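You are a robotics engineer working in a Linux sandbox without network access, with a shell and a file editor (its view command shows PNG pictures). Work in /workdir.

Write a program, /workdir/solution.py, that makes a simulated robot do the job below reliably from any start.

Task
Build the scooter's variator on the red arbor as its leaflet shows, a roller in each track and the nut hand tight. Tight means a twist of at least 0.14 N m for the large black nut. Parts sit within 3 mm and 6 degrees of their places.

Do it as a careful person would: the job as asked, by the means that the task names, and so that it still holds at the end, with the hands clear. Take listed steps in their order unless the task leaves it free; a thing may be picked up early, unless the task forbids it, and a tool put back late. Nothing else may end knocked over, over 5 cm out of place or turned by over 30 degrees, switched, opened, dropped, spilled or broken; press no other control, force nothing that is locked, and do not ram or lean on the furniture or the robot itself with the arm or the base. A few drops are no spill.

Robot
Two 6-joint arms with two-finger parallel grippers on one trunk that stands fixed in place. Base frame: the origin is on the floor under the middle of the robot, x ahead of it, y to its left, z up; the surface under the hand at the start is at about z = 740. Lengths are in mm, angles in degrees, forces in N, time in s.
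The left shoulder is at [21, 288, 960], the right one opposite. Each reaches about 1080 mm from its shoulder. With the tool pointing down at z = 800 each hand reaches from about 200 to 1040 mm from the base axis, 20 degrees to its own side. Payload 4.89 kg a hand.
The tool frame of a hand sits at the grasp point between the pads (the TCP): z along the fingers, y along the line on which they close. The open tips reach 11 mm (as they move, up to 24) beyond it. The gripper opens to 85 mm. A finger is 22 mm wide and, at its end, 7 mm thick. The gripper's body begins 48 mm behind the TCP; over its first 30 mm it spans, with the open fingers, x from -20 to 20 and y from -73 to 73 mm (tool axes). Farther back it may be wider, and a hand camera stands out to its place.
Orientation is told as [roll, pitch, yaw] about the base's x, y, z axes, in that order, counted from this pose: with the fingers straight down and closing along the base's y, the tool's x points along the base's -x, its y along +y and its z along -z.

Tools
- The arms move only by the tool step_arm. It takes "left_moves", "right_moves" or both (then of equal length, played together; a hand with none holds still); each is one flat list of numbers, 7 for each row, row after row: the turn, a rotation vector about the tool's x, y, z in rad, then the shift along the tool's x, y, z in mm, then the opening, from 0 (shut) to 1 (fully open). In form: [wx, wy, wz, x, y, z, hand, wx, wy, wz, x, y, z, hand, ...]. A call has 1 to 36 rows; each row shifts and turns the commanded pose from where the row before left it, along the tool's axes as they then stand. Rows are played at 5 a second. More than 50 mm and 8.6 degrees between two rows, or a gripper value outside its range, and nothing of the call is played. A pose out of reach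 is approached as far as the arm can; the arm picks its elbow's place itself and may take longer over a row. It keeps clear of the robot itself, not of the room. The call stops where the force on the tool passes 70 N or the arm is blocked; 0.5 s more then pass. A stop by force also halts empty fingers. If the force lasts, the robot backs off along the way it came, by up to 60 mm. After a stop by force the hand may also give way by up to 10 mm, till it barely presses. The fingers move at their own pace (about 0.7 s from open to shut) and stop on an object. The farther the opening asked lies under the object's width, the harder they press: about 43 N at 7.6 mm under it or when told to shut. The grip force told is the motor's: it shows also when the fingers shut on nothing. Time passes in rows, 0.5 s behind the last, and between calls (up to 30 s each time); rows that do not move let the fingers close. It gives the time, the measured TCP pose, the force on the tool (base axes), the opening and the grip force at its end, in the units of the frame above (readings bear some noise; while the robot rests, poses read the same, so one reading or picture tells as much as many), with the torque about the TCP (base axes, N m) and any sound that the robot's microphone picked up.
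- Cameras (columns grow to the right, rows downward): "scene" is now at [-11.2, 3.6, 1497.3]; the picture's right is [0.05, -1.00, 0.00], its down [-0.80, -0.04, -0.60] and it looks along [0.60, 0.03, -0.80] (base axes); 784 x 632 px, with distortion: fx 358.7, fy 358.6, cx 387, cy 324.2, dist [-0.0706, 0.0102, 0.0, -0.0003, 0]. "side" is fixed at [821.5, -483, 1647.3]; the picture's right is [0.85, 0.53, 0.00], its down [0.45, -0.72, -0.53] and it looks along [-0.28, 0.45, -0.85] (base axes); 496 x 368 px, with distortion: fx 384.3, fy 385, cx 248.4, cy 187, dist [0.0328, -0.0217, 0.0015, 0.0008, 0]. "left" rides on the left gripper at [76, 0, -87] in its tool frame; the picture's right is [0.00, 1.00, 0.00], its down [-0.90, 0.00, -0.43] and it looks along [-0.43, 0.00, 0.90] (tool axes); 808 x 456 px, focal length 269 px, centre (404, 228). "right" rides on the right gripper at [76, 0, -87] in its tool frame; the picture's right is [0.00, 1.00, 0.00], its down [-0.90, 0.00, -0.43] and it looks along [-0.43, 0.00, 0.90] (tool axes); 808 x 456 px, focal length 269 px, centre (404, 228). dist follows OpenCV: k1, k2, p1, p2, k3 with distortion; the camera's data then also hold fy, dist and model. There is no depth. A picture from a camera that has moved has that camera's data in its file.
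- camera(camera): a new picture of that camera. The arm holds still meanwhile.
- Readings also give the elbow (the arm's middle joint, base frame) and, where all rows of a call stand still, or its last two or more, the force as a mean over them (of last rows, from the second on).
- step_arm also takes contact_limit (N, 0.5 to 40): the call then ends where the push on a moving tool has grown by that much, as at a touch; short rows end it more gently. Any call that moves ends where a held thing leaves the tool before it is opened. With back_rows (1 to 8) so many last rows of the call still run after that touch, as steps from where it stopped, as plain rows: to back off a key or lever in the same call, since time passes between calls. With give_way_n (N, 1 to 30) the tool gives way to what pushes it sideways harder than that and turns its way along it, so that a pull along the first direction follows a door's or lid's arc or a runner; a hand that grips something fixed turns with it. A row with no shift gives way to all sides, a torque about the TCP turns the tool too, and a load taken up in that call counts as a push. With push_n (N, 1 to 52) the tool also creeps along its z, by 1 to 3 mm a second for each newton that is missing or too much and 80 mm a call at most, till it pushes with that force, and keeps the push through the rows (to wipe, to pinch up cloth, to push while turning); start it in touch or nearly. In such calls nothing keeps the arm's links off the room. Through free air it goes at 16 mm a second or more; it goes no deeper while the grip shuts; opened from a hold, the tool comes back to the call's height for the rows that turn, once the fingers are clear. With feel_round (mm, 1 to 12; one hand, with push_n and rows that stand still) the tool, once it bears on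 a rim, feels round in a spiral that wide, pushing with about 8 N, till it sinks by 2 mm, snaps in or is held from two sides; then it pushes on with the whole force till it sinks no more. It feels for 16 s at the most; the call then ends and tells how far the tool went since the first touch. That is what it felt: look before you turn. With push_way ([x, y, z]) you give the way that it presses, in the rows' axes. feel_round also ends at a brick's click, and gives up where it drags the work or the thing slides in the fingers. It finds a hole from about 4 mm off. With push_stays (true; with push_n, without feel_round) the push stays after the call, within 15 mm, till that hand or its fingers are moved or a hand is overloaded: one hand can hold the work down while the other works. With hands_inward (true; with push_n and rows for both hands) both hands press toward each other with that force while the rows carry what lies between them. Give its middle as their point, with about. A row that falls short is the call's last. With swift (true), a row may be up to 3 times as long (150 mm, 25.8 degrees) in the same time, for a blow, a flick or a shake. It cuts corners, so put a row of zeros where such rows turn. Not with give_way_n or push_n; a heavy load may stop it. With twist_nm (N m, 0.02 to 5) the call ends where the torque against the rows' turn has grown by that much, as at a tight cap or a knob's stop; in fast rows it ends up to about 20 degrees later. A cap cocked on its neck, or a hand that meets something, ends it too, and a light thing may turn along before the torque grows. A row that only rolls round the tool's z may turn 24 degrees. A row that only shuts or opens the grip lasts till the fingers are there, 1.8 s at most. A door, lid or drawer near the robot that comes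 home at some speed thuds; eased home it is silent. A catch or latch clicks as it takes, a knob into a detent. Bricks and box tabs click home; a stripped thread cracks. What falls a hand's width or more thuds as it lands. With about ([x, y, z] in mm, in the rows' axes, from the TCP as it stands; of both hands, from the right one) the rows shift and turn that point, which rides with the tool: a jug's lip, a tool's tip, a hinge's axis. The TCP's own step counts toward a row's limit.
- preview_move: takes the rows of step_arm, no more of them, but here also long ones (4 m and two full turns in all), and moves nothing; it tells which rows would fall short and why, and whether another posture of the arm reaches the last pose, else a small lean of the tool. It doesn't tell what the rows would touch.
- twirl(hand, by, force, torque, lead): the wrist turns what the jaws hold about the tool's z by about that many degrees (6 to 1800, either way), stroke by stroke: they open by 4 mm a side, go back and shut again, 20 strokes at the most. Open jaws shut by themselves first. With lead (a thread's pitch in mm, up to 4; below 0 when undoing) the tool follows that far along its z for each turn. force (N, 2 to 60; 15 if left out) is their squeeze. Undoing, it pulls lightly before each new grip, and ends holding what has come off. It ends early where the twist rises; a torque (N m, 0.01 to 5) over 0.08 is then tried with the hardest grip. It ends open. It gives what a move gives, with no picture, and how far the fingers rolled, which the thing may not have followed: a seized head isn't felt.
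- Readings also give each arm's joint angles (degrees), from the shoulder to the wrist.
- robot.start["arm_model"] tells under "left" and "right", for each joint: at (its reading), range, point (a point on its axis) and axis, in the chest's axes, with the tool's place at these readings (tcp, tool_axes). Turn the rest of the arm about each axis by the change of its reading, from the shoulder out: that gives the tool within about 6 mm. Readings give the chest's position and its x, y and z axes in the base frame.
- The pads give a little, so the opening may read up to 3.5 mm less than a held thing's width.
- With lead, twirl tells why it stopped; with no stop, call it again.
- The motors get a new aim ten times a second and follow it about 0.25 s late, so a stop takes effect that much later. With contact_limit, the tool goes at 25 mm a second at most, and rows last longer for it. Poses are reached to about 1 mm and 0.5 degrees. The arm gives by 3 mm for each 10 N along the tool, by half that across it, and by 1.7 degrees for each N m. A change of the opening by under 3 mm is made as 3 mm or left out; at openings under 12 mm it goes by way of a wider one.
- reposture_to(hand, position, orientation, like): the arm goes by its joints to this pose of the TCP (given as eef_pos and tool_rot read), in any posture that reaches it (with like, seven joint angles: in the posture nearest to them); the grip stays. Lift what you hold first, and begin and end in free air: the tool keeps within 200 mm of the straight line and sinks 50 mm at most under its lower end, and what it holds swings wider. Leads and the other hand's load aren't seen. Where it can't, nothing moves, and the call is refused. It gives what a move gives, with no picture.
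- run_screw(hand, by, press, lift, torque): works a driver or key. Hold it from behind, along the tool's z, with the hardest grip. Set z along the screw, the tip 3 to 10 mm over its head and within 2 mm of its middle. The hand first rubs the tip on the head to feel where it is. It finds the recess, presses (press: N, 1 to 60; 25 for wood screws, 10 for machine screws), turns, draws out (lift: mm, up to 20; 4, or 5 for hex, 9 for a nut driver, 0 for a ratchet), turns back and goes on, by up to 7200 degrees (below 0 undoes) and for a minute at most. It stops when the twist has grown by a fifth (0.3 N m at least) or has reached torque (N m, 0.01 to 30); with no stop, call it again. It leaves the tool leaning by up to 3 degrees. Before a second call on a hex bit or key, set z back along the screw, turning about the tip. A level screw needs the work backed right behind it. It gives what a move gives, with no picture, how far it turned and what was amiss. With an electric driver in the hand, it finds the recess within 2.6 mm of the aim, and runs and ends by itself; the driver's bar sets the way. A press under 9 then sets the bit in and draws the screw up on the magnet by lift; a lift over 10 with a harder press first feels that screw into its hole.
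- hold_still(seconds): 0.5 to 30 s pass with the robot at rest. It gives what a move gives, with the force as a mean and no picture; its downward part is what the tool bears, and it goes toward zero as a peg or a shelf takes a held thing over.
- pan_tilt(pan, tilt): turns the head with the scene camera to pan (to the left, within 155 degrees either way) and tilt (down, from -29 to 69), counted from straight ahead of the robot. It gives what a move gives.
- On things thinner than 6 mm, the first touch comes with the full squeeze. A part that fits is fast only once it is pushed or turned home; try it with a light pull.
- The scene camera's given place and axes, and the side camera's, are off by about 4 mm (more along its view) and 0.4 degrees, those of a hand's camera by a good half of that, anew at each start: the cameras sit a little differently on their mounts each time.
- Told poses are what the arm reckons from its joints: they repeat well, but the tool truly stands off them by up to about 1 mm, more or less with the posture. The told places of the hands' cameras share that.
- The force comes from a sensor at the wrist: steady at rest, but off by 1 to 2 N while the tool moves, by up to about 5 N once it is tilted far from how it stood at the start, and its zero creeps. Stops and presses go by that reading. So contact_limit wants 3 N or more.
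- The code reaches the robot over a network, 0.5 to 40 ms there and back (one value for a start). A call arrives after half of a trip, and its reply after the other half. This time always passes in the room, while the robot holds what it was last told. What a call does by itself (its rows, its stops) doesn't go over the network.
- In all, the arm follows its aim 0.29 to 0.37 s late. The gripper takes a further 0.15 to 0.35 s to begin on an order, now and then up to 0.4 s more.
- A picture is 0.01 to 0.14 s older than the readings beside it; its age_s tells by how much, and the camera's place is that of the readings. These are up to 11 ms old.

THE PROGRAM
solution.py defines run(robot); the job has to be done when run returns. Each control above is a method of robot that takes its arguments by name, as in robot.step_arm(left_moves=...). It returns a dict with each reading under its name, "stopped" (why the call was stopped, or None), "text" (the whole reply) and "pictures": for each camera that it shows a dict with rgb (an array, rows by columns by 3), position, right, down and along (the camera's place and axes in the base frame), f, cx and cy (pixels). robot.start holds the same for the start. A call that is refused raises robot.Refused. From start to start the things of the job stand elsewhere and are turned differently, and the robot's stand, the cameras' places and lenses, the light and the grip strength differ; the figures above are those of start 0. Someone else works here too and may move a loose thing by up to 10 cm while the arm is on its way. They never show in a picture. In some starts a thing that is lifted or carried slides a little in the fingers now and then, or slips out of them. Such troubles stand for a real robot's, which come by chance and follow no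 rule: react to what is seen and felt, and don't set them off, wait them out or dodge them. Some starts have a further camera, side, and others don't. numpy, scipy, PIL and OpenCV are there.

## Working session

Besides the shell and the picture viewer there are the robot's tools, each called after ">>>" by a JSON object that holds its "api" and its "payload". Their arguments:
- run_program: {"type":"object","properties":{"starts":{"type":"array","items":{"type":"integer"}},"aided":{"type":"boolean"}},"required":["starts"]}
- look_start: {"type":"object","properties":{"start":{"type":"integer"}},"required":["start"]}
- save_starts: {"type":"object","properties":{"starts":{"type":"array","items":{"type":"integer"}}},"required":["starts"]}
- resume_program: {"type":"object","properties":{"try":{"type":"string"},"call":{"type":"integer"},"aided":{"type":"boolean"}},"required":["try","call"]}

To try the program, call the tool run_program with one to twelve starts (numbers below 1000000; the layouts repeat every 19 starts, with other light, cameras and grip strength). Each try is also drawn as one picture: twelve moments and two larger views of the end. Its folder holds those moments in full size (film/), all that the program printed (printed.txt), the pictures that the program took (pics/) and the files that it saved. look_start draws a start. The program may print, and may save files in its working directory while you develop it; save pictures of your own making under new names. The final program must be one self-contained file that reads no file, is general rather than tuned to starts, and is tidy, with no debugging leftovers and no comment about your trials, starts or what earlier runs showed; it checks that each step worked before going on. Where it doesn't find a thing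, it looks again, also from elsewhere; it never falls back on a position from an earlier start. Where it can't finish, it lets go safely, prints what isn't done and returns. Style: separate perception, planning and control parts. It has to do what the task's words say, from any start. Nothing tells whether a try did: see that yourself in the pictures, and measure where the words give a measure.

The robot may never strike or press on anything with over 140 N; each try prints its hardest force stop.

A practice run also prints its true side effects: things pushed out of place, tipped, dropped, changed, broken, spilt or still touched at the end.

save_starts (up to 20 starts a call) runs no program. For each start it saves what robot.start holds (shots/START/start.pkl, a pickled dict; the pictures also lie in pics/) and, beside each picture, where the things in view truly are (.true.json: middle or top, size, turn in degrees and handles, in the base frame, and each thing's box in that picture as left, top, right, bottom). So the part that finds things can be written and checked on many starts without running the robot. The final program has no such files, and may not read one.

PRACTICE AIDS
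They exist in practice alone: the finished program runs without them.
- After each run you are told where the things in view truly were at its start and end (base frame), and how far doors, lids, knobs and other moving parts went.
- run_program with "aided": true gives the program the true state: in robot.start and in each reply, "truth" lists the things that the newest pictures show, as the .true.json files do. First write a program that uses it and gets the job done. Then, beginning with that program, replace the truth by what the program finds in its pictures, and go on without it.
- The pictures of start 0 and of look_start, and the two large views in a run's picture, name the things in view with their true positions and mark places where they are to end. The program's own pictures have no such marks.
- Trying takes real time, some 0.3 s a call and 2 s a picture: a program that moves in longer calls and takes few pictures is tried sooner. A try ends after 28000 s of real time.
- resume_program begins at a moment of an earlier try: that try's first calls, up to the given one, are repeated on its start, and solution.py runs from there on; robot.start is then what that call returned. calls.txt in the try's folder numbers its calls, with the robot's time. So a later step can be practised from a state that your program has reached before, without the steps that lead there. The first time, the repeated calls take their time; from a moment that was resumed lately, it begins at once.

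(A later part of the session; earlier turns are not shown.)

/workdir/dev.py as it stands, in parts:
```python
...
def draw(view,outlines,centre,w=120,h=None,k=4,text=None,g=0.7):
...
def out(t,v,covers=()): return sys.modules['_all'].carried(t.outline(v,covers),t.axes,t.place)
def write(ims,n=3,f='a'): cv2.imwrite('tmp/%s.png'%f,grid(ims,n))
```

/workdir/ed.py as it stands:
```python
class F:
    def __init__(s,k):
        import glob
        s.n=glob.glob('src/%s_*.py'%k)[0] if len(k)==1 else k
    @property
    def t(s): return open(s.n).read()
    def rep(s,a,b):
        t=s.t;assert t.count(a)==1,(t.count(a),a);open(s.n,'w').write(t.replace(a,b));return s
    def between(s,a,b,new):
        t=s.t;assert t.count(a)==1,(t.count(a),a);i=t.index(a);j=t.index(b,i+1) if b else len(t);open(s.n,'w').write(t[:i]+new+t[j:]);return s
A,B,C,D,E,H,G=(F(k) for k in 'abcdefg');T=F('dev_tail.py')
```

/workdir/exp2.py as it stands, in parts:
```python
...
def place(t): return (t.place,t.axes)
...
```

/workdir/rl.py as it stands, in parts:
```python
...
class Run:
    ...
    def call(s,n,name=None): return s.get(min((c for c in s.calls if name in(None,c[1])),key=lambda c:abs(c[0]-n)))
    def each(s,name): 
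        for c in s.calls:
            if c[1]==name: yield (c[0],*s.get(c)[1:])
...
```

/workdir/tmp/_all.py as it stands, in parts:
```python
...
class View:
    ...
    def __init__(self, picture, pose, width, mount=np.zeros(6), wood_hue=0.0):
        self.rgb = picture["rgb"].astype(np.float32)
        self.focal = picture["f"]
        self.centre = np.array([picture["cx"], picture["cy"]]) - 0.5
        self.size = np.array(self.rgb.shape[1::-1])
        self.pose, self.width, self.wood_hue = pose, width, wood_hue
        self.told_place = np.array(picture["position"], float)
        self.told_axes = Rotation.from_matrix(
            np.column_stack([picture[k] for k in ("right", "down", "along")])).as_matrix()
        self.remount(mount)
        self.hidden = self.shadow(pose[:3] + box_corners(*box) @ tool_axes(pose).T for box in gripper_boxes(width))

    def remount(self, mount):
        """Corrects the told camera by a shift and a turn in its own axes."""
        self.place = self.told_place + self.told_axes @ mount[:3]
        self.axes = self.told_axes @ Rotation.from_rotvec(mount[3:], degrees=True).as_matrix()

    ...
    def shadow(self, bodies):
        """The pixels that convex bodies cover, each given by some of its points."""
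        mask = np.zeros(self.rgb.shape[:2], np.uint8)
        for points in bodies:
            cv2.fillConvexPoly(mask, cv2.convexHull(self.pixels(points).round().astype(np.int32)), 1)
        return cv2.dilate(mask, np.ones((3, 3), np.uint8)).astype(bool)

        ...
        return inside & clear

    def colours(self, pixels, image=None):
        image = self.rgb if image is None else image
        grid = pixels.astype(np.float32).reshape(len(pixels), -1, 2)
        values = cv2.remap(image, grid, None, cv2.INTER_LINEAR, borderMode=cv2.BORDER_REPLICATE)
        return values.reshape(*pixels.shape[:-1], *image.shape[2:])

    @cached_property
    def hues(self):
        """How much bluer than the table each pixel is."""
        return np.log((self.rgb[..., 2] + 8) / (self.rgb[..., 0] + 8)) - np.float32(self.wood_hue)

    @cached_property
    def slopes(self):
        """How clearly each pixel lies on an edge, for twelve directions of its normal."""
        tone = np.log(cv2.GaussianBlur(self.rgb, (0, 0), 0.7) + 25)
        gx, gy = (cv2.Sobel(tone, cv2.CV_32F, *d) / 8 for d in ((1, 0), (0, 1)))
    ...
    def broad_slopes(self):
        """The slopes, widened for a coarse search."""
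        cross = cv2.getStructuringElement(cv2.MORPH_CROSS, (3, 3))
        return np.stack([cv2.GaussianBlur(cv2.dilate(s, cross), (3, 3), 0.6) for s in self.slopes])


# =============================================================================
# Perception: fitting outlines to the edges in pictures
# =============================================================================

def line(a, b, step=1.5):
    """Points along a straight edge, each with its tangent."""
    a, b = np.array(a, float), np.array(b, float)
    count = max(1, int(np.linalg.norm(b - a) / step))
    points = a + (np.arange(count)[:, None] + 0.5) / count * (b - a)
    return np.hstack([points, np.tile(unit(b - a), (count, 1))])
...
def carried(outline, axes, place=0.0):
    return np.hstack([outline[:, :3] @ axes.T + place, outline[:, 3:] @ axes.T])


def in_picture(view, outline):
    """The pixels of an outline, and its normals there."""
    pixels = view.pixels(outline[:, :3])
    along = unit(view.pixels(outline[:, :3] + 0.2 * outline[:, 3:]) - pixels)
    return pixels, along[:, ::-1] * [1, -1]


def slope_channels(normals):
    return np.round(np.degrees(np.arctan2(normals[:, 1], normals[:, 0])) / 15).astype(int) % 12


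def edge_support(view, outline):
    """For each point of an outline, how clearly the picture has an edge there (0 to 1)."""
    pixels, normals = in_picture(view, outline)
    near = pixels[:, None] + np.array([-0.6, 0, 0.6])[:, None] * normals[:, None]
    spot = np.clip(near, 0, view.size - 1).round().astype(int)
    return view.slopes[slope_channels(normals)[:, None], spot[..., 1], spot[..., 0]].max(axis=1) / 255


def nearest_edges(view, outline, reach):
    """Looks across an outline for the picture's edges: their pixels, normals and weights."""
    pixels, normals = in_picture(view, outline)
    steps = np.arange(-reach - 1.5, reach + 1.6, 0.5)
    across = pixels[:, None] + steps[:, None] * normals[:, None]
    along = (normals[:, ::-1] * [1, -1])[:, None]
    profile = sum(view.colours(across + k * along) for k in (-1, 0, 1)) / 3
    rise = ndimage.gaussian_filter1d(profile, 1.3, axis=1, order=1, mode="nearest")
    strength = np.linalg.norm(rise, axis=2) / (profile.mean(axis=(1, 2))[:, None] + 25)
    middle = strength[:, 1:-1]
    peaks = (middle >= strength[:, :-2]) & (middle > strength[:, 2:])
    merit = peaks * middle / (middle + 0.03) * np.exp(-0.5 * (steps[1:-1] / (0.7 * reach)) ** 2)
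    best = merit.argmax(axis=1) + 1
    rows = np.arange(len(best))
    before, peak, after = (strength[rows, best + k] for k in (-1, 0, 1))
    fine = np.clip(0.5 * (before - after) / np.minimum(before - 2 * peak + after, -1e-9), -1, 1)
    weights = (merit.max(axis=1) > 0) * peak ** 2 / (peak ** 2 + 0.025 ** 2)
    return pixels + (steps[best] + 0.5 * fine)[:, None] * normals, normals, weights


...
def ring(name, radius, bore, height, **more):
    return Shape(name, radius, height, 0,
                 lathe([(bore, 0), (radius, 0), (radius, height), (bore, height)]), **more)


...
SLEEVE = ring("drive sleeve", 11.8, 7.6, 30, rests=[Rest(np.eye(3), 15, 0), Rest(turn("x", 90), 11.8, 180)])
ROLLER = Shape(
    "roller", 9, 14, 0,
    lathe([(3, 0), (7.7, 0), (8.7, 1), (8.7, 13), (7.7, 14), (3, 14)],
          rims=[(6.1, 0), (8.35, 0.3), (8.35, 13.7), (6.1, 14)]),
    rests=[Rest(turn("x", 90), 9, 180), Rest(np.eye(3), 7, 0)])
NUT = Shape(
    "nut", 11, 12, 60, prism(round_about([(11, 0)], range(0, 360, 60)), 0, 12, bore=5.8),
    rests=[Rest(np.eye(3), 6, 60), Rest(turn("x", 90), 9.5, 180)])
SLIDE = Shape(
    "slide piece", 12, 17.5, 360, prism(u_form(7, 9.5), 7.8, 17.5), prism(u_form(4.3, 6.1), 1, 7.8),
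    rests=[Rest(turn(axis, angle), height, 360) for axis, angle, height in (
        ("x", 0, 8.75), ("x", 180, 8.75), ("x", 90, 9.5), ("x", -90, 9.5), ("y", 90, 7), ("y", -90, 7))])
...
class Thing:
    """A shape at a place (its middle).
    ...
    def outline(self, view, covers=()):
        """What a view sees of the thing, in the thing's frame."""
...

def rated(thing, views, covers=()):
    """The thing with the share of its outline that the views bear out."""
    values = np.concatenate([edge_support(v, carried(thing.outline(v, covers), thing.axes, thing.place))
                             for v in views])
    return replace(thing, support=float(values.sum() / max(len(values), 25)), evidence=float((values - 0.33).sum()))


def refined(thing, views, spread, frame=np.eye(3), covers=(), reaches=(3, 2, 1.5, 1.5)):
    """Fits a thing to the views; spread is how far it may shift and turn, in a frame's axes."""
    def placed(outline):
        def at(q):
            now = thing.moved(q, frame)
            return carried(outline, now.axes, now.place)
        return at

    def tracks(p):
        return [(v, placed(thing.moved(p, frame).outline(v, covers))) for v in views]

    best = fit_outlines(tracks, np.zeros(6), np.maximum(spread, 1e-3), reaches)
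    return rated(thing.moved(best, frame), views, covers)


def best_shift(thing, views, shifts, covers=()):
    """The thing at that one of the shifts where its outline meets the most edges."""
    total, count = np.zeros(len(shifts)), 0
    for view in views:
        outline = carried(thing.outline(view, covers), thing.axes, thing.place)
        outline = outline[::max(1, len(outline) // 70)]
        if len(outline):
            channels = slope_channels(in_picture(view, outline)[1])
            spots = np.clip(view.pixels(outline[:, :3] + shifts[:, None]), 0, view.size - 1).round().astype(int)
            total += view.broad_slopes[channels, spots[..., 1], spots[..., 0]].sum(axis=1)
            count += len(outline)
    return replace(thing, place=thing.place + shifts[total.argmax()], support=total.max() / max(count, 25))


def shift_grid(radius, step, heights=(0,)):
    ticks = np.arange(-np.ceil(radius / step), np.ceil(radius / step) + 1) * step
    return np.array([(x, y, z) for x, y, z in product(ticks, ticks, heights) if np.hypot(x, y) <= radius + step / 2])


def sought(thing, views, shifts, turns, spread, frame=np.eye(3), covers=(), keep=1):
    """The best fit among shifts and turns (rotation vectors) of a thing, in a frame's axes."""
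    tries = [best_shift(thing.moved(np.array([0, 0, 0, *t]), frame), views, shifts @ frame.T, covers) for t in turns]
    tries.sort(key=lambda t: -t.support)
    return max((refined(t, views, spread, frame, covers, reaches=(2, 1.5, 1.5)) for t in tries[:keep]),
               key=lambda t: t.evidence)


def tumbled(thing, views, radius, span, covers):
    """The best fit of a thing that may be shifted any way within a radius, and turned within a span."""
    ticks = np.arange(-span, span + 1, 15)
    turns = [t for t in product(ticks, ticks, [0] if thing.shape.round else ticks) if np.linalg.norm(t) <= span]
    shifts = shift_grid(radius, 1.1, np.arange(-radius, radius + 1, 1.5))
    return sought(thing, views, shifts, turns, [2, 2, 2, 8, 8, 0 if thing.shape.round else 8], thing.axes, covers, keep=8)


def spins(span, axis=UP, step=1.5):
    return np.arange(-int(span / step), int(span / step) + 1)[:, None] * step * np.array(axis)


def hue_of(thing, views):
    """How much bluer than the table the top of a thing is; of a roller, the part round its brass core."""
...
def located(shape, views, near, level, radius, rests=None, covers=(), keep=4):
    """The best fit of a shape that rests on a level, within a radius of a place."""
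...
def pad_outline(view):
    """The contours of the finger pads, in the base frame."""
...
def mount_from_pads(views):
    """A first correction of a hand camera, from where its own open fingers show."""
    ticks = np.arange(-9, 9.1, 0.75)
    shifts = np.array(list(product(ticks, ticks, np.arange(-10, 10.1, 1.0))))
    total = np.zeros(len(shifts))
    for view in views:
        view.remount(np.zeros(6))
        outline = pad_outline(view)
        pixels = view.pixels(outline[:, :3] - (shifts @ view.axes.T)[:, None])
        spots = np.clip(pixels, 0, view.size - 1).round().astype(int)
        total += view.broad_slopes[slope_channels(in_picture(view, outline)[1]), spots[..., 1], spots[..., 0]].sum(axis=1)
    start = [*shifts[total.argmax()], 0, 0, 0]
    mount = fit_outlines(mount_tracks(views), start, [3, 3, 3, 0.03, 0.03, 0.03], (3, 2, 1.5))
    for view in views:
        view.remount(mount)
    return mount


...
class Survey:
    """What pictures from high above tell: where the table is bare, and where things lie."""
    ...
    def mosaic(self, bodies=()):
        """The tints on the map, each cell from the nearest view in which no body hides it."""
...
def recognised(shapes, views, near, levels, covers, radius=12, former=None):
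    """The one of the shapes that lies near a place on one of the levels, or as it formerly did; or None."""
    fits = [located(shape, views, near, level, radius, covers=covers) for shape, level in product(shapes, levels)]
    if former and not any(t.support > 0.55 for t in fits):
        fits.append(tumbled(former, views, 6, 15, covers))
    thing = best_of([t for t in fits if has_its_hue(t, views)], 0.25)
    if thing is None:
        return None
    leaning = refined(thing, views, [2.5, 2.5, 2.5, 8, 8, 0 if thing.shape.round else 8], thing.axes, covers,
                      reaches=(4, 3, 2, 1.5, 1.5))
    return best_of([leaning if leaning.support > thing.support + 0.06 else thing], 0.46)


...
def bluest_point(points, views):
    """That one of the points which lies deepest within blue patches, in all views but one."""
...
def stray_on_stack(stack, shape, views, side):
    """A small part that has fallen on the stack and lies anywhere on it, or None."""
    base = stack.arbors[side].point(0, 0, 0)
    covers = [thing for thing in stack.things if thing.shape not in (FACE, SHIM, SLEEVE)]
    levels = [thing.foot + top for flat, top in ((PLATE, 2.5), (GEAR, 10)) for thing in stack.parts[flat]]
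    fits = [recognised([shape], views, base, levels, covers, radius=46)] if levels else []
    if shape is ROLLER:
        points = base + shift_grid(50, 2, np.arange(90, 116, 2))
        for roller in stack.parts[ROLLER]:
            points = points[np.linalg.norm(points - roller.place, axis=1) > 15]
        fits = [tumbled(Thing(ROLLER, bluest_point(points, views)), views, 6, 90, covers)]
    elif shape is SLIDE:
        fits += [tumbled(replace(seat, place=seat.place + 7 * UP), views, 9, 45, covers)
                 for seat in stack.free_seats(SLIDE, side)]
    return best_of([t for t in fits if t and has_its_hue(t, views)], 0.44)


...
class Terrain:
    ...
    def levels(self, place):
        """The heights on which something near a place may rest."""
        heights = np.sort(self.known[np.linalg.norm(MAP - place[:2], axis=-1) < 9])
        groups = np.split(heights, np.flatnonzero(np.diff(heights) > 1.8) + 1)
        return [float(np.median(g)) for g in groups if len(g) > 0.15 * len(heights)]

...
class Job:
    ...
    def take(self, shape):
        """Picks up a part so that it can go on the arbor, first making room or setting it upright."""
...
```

View /workdir/tmp/a.png

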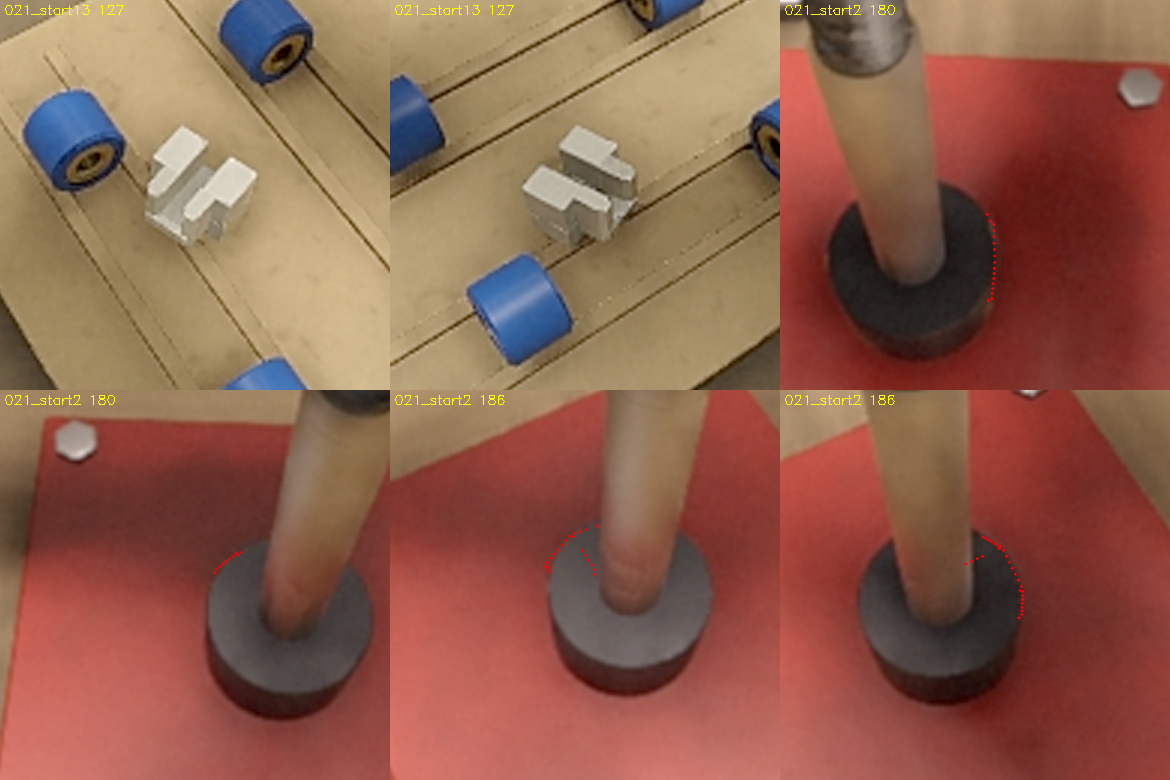

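```bash
cd /workdir && cat > t15.py <<'E'
from rl import *
ims=[]
R=Run('021_start13')
_,a,k,res=R.call(127,'recognised');shapes,vs,near,levels,covers=a
t=located(SLIDE,vs,near,levels[0],12,covers=covers);t=tumbled(t,vs,3,15,covers);print(t.support,t.lean,t.place)
for v in vs: ims+=[draw(v,[],t.place,52,k=6,g=1),draw(v,[out(t,v)],t.place,52,k=6,g=1)]
_,a,k,res=R.call(134,'recognised');shapes,vs,near,levels,covers=a
for v in vs: ims+=[draw(v,[],res.place,52,k=6,g=1),draw(v,[out(res,v)],res.place,52,k=6,g=1)]
write(ims,4)
R=Run('021_start2');_,a,k,res=R.call(0,'Survey');S=Survey(a[0])
ts=S.tints;S.tints=[v.rgb for v in S.views];m=S.mosaic();S.tints=ts
cv2.imwrite('tmp/b.png',cv2.resize(m[::-1,::-1,::-1][100:430,130:700].astype(np.uint8),None,fx=1.8,fy=1.8))
E
python t15.py
```

```text
0.47443762781186083 100.16892172734775 [ 602.67635909 -230.5016385   759.47628239]
```

View /workdir/tmp/a.png

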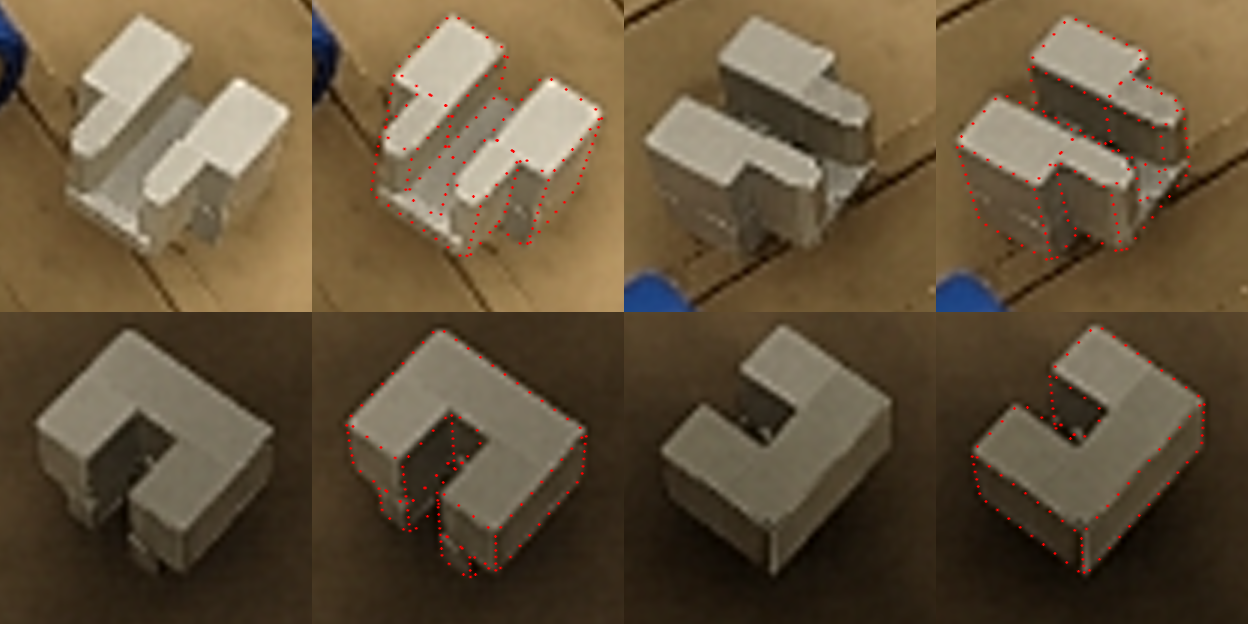

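View /workdir/tmp/b.png

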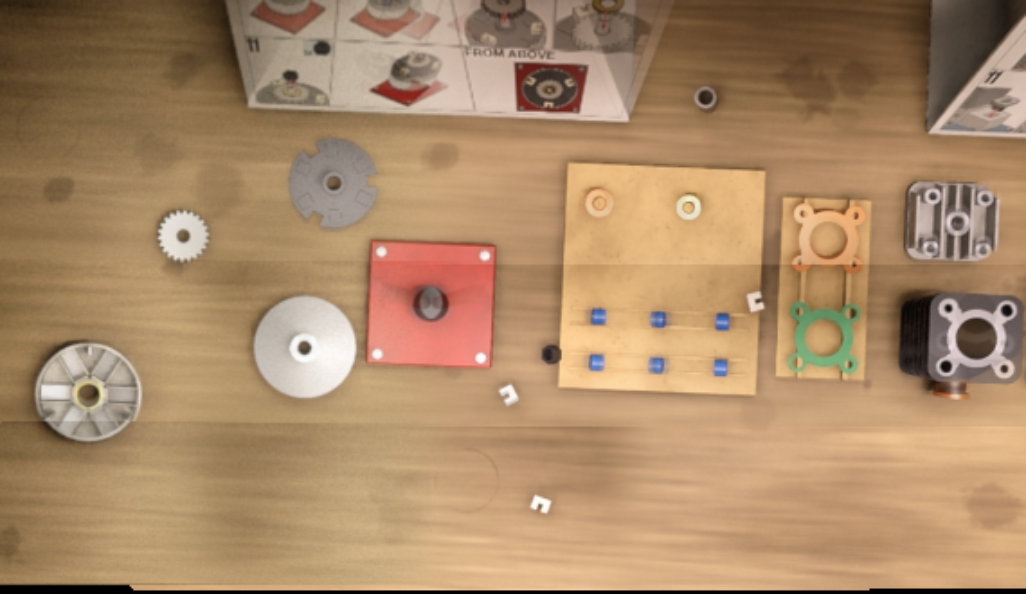

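```bash
cd /workdir && cat > t16.py <<'E'
# list all recognised calls: best fit of each shape with support/evidence/hue, against truth
from rl import *
import sys
ims=[]
for run in sys.argv[1:]:
    R=Run(run)
    for n,a,k,res in R.each('recognised'):
        shapes,vs,near,levels,covers=a
        if res is not None and res.shape is not NUT: continue
        fits=sorted((located(sh,vs,near,l,12,covers=covers) for sh in shapes for l in levels),key=lambda t:-t.evidence)
        print(run[-7:],n,np.round(near[:2]),np.round(levels),res and res.shape.name,'|',' ; '.join('%s s%.2f e%.0f l%.0f h%.2f'%(t.shape.name[-5:],t.support,t.evidence,t.lean,hue_of(t,vs)) for t in fits[:2]), 'wood %.2f'%vs[0].wood_hue)
        if fits[0].shape is NUT and fits[0].evidence>15: ims+=[draw(v,[out(fits[0],v)],fits[0].place,60,k=3,g=.6,text=run[-7:]) for v in vs]
write(ims,6)
E
python t16.py 021_start{0,1,2,3,4,13}
```

```text
_start0 129 [568. -22.] [750.] nut | nut s0.61 e54 l0 h0.27 ; asher s0.37 e10 l0 h0.07 wood -0.53
_start1 150 [ 478. -398.] [740.] nut | nut s0.69 e92 l0 h0.39 ; asher s0.35 e4 l0 h0.13 wood -0.70
_start2 78 [ 566. -114.] [740.] None | nut s0.32 e-1 l90 h0.12 ; asher s0.31 e-4 l0 h0.05 wood -0.57
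_start2 157 [ 616. -388.] [740.] None | nut s0.27 e-11 l90 h0.55 ; leeve s0.25 e-13 l90 h0.46 wood -0.57
_start2 165 [ 554. -446.] [740.] None | nut s0.28 e-14 l0 h0.46 ; asher s0.27 e-15 l0 h-0.11 wood -0.57
_start2 173 [ 556. -382.] [740.] None | leeve s0.28 e-13 l90 h-0.06 ; nut s0.27 e-15 l90 h0.06 wood -0.57
_start2 180 [634.  40.] [750.] nut | nut s0.37 e2 l90 h0.28 ; asher s0.35 e1 l0 h0.18 wood -0.57
_start2 186 [632.  24.] [775.] nut | nut s0.47 e17 l90 h-0.22 wood -0.57
_start2 192 [632.  21.] [775.] None | nut s0.40 e9 l90 h-0.23 wood -0.57
_start3 148 [ 420. -122.] [740.] nut | nut s0.68 e90 l0 h0.37 ; asher s0.35 e4 l0 h0.16 wood -0.46
_start4 120 [ 558. -128.] [740.] nut | nut s0.57 e57 l90 h0.31 ; leeve s0.37 e10 l90 h0.04 wood -0.44
start13 127 [ 604. -230.] [751.] None | piece s0.36 e10 l90 h0.31 ; leeve s0.32 e-4 l90 h-0.09 wood -0.51
start13 142 [ 662. -390.] [740.] nut | nut s0.66 e81 l0 h0.39 ; asher s0.32 e-3 l0 h0.16 wood -0.51
start13 157 [ 606. -448.] [740.] None | nut s0.26 e-13 l90 h0.36 ;  shim s0.28 e-13 l0 h-0.05 wood -0.51
start13 165 [ 664. -446.] [740.] None | piece s0.25 e-15 l0 h0.52 ; leeve s0.22 e-17 l90 h0.33 wood -0.51
start13 173 [ 672. -506.] [740.] None | nut s0.29 e-7 l90 h0.43 ; leeve s0.26 e-14 l90 h-0.07 wood -0.51
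start13 181 [ 746. -560.] [740.] None | leeve s0.41 e21 l90 h0.42 ; asher s0.35 e5 l0 h0.43 wood -0.51
start13 189 [ 882. -568.] [740.] None | leeve s0.29 e-9 l90 h0.35 ; piece s0.28 e-12 l90 h0.35 wood -0.51
```

View /workdir/tmp/a.png

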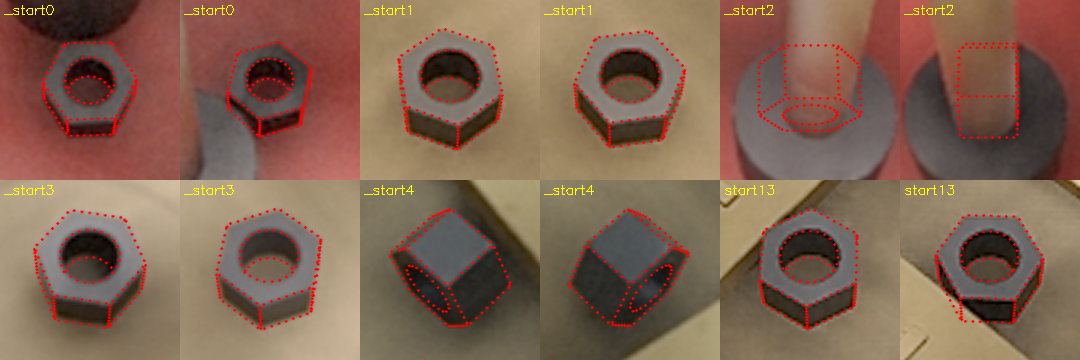

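```bash
cd /workdir && cat > t15.py <<'E'
from rl import *
ims=[]
R=Run('021_start2')
_,a,k,res=R.call(78,'recognised');shapes,vs,near,levels,covers=a
t0=time.time();t=tumbled(Thing(NUT,np.array([*near,750.])),vs,9,90,covers);print(t.support,t.lean,t.place,time.time()-t0)
for v in vs: ims+=[draw(v,[],t.place,70,k=4,g=.7),draw(v,[out(t,v)],t.place,70,k=4,g=.7)]
write(ims,4)
E
python t15.py
```

```text
0.68 39.41666740345802 [ 564.52587213 -113.97714286  750.97018317] 36.35922694206238
```

View /workdir/tmp/a.png

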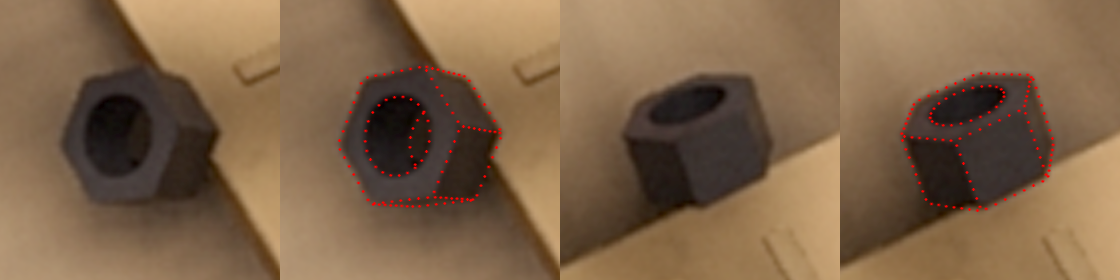

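```bash
cd /workdir && python - <<'E'
from ed import *
B.rep('self.rgb = picture["rgb"].astype(np.float32)','self.picture = picture["rgb"]')
B.rep("self.size = np.array(self.rgb.shape[1::-1])","self.size = np.array(self.picture.shape[1::-1])")
B.rep("mask = np.zeros(self.rgb.shape[:2], np.uint8)","mask = np.zeros(self.picture.shape[:2], np.uint8)")
B.rep('''    def remount(self''','''    @property
    def rgb(self):
        return self.picture.astype(np.float32)

    def remount(self''')
B.rep('''    @cached_property
    def slopes''','''    @property
    @lru_cache(maxsize=6)
    def slopes''')
B.rep('''    @cached_property
    def broad_slopes''','''    @property
    @lru_cache(maxsize=6)
    def broad_slopes''')
B.rep('''for s in self.slopes])
''','''for s in self.slopes])

    def edges_met(self, outline, shifts):
        """For each shift of an outline, the sum of the broad slopes under its points."""
        points = ((outline[:, :3] - self.place) @ self.axes).astype(np.float32).T
        x, y, z = points[:, None] + (shifts @ self.axes).astype(np.float32).T[..., None]
        zoom = np.float32(self.focal) / np.maximum(z, 5)
        columns, rows = (np.clip(v * zoom + np.float32(centre + 0.5), 0, int(size) - 1).astype(np.int32)
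                         for v, centre, size in zip((x, y), self.centre, self.size))
        channels = slope_channels(in_picture(self, outline)[1]).astype(np.int32)
        return self.broad_slopes.take((channels * int(self.size[1]) + rows) * int(self.size[0]) + columns).sum(axis=1)
''')
B.rep("    profile = sum(view.colours(across + k * along) for k in (-1, 0, 1)) / 3\n","    profile = view.colours(np.stack([across + k * along for k in (-1, 0, 1)], axis=1)).mean(axis=1)\n")
C.between("            channels = slope_channels(in_picture(view, outline)[1])","            count += len(outline)","            total += view.edges_met(outline, shifts)\n")
C.between("        outline = pad_outline(view)\n","    start = [*shifts","        total += view.edges_met(pad_outline(view), -shifts @ view.axes.T)\n")
C.between("def rated(","def refined",'''def rated(thing, views, covers=()):
    """The thing with the share of its outline that the views bear out."""
    values = np.concatenate([edge_support(v, carried(thing.outline(v, covers), thing.axes, thing.place))
                             for v in views])
    fair_sight = len(views) * len(thing.shape.edges) / 4 if covers else 20
    return replace(thing, support=float(values.sum() / max(len(values), fair_sight)),
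                   evidence=float((values - 0.33).sum()))


def explained(thing, views, covers):
    """The share of the pictures' edges on and close round a thing that lie on its outline or on a known one."""
    on_outline, total = 0.0, 1.0
    for view in views:
        points = [t.outline(view)[:, :3] @ t.axes.T + t.place for t in (thing, *covers)]
        gaps = []
        for pixels in (view.pixels(points[0]), view.pixels(np.vstack(points))):
            marks = np.ones(view.hidden.shape, np.uint8)
            marks[tuple(np.clip(pixels, 0, view.size - 1).round().astype(int).T[::-1])] = 0
            gaps.append(cv2.distanceTransform(marks, cv2.DIST_L2, 5))
        region = (view.shadow([thing.edges]) | (gaps[0] < 6)) & ~view.hidden
        edges = np.maximum(view.slopes[:, region].max(axis=0) - 100.0, 0)
        on_outline += edges[gaps[0][region] < 2.1].sum()
        total += edges[(gaps[0][region] < 2.1) | (gaps[1][region] > 2.1)].sum()
    return on_outline / total


''')
C.between("def tumbled(","def spins",'''def tumbled(thing, views, radius, lean, spin, covers):
    """The best fit of a thing that may be shifted any way, lean and be spun round its axis, within limits."""
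    turns = []
    for tilt in np.arange(0, lean + 1, 15):
        for way in np.linspace(0, 360, max(1, round(22 * np.sin(np.radians(tilt)))), endpoint=False):
            turns += [(way, tilt, twist - way) for twist in spins(spin, step=18)[:, 2]]
    turns = Rotation.from_euler("ZXZ", turns, degrees=True).as_rotvec(degrees=True)
    shifts = shift_grid(radius, 1.2, np.arange(-radius, radius + 1, 1.8))
    shifts = shifts[np.linalg.norm(shifts, axis=1) < radius + 1]
    return sought(thing, views, shifts, turns, [2, 2, 2, 8, 8, 0 if thing.shape.round else 8], thing.axes, covers, keep=8)


''')
D.rep("tumbled(Thing(ROLLER, bluest_point(points, views)), views, 6, 90, covers)","tumbled(Thing(ROLLER, bluest_point(points, views)), views, 7, 90, 0, covers)")
D.rep("views, 9, 45, covers)","views, 10, 60, 36, covers)")
D.rep("tumbled(former, views, 6, 15, covers)","tumbled(former, views, 6, 15, 18, covers)")
E
cat > t16.py <<'E'
from rl import *
import sys
rows={}
for run in sys.argv[1:]:
    R=Run(run)
    for n,a,k,res in R.each('recognised'):
        shapes,vs,near,levels,covers=a
        f=lambda t:'%s s%.2f e%.0f x%.2f l%.0f h%.2f'%(t.shape.name[-5:],t.support,t.evidence,explained(t,vs,covers),t.lean,hue_of(t,vs))
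        if res is not None:
            res=rated(res,vs,covers);rows.setdefault(res.shape.name,[]).append('%.2f/%.2f'%(res.support,explained(res,vs,covers)));continue
        t0=time.time()
        fits=[tumbled(Thing(sh,np.array([*near[:2],levels[0]+10])),vs,9,180 if sh is SLIDE else 90,sh.rests[0].period/2,covers) for sh in shapes]
        fits.sort(key=lambda t:-t.evidence)
        print(run[-7:],n,np.round(near[:2]),'|',' ; '.join(f(t) for t in fits[:3]),'%.0fs'%(time.time()-t0))
for k,v in rows.items(): print(k,' '.join(sorted(v)[:14]))
E
python t16.py 021_start{0,1,2,3,4,13}
```

```text
_start2 78 [ 566. -114.] | nut s0.67 e84 x0.75 l39 h0.13 ; piece s0.43 e22 x0.58 l62 h0.15 ; leeve s0.40 e19 x0.48 l44 h-0.09 30s
_start2 157 [ 616. -388.] | asher s0.43 e20 x0.57 l61 h-0.12 ;  shim s0.40 e17 x0.62 l71 h-0.17 ; nut s0.33 e1 x0.56 l31 h0.53 37s
_start2 165 [ 554. -446.] | asher s0.39 e13 x0.60 l62 h-0.12 ; nut s0.35 e3 x0.58 l63 h0.37 ; leeve s0.32 e-2 x0.36 l74 h0.40 33s
_start2 173 [ 556. -382.] | nut s0.41 e18 x0.63 l28 h0.23 ; asher s0.39 e12 x0.56 l59 h-0.13 ; leeve s0.37 e10 x0.33 l75 h-0.10 38s
_start2 192 [632.  21.] | nut s0.38 e7 x0.64 l88 h-0.21 2s
start13 127 [ 604. -230.] | piece s0.46 e44 x0.80 l103 h0.31 ; leeve s0.42 e23 x0.29 l59 h-0.09 ; nut s0.39 e13 x0.54 l64 h0.18 46s
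start13 157 [ 606. -448.] | nut s0.40 e15 x0.64 l30 h0.22 ; asher s0.37 e9 x0.54 l62 h-0.08 ;  shim s0.36 e7 x0.53 l62 h-0.03 41s
start13 165 [ 664. -446.] | asher s0.37 e8 x0.55 l64 h-0.08 ; nut s0.34 e2 x0.60 l60 h0.39 ; leeve s0.32 e-3 x0.38 l61 h0.03 37s
start13 173 [ 672. -506.] |  shim s0.42 e22 x0.53 l65 h-0.11 ; asher s0.43 e21 x0.55 l64 h-0.08 ; nut s0.42 e21 x0.66 l21 h0.57 33s
start13 181 [ 746. -560.] | asher s0.40 e15 x0.56 l65 h0.42 ; leeve s0.38 e13 x0.31 l75 h0.42 ;  shim s0.35 e7 x0.44 l15 h0.42 32s
start13 189 [ 882. -568.] | piece s0.41 e22 x0.55 l78 h0.35 ; asher s0.41 e16 x0.60 l78 h0.34 ; nut s0.39 e12 x0.58 l71 h0.35 29s
copper shim 0.67/0.73 0.68/0.71 0.70/0.66 0.70/0.68 0.70/0.72 0.72/0.72 0.74/0.70
gold washer 0.67/0.62 0.67/0.70 0.68/0.60 0.68/0.68 0.69/0.63 0.69/0.68
roller 0.61/0.55 0.65/0.56 0.66/0.58 0.66/0.60 0.67/0.59 0.67/0.59 0.67/0.60 0.67/0.60 0.67/0.64 0.68/0.56 0.68/0.57 0.68/0.58 0.68/0.60 0.68/0.60
drive sleeve 0.46/0.34 0.53/0.31 0.59/0.72 0.60/0.66 0.62/0.70 0.64/0.68 0.70/0.73
slide piece 0.57/0.80 0.58/0.77 0.58/0.83 0.59/0.75 0.59/0.84 0.59/0.85 0.60/0.80 0.60/0.81 0.61/0.73 0.61/0.75 0.61/0.75 0.61/0.76 0.61/0.82 0.62/0.77
nut 0.16/0.72 0.28/0.71 0.57/0.72 0.66/0.86 0.67/0.86 0.68/0.83 0.69/0.88
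pulley face 0.82/0.57 0.84/0.52
```

```bash
cd /workdir && cat > t15.py <<'E'
from rl import *
ims=[];cases=[]
for run in ('021_start3','021_start13','021_start1'):
    R=Run(run)
    for n,a,k,res in R.each('recognised'):
        if res and res.shape is SLEEVE:
            cases.append((res,a[1],a[4]))
            for v in a[1]: ims+=[draw(v,[],res.place,80,k=3.5,g=.8),draw(v,[out(res,v)],res.place,80,k=3.5,g=.8)]
            break
write(ims,4)
for r,b,h in [(11.8,7.6,30),(11.5,7.6,30),(11.2,7.6,30),(11,7.6,30),(11.4,7.9,30),(11.4,7.3,30),(11.4,7.6,29.4),(11.4,7.6,30.4)]:
    sh=ring('s',r,b,h);print(r,b,h,[(round(t.support,2),round(t.place[2],1),round(explained(t,vs,c),2)) for q,vs,c in cases for t in [refined(replace(q,shape=sh),vs,[2,2,2,1,1,3],covers=c)]])
E
python t15.py | sed 's/np.float64//g'
```

```text
11.8 7.6 30 [(0.46, (751.5), (0.34)), (0.53, (750.9), (0.31)), (0.59, (753.2), (0.65))]
11.5 7.6 30 [(0.49, (751.4), (0.36)), (0.54, (751.4), (0.31)), (0.61, (753.2), (0.7))]
11.2 7.6 30 [(0.49, (751.2), (0.36)), (0.55, (751.7), (0.31)), (0.58, (754.1), (0.71))]
11 7.6 30 [(0.5, (751.2), (0.35)), (0.55, (752.2), (0.32)), (0.56, (754.2), (0.7))]
11.4 7.9 30 [(0.5, (751.0), (0.36)), (0.55, (751.6), (0.31)), (0.63, (753.4), (0.74))]
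11.4 7.3 30 [(0.48, (751.6), (0.36)), (0.53, (751.5), (0.31)), (0.58, (753.8), (0.63))]
11.4 7.6 29.4 [(0.52, (751.4), (0.37)), (0.57, (751.7), (0.35)), (0.61, (754.0), (0.71))]
11.4 7.6 30.4 [(0.47, (751.6), (0.35)), (0.53, (751.4), (0.31)), (0.6, (753.4), (0.71))]
```

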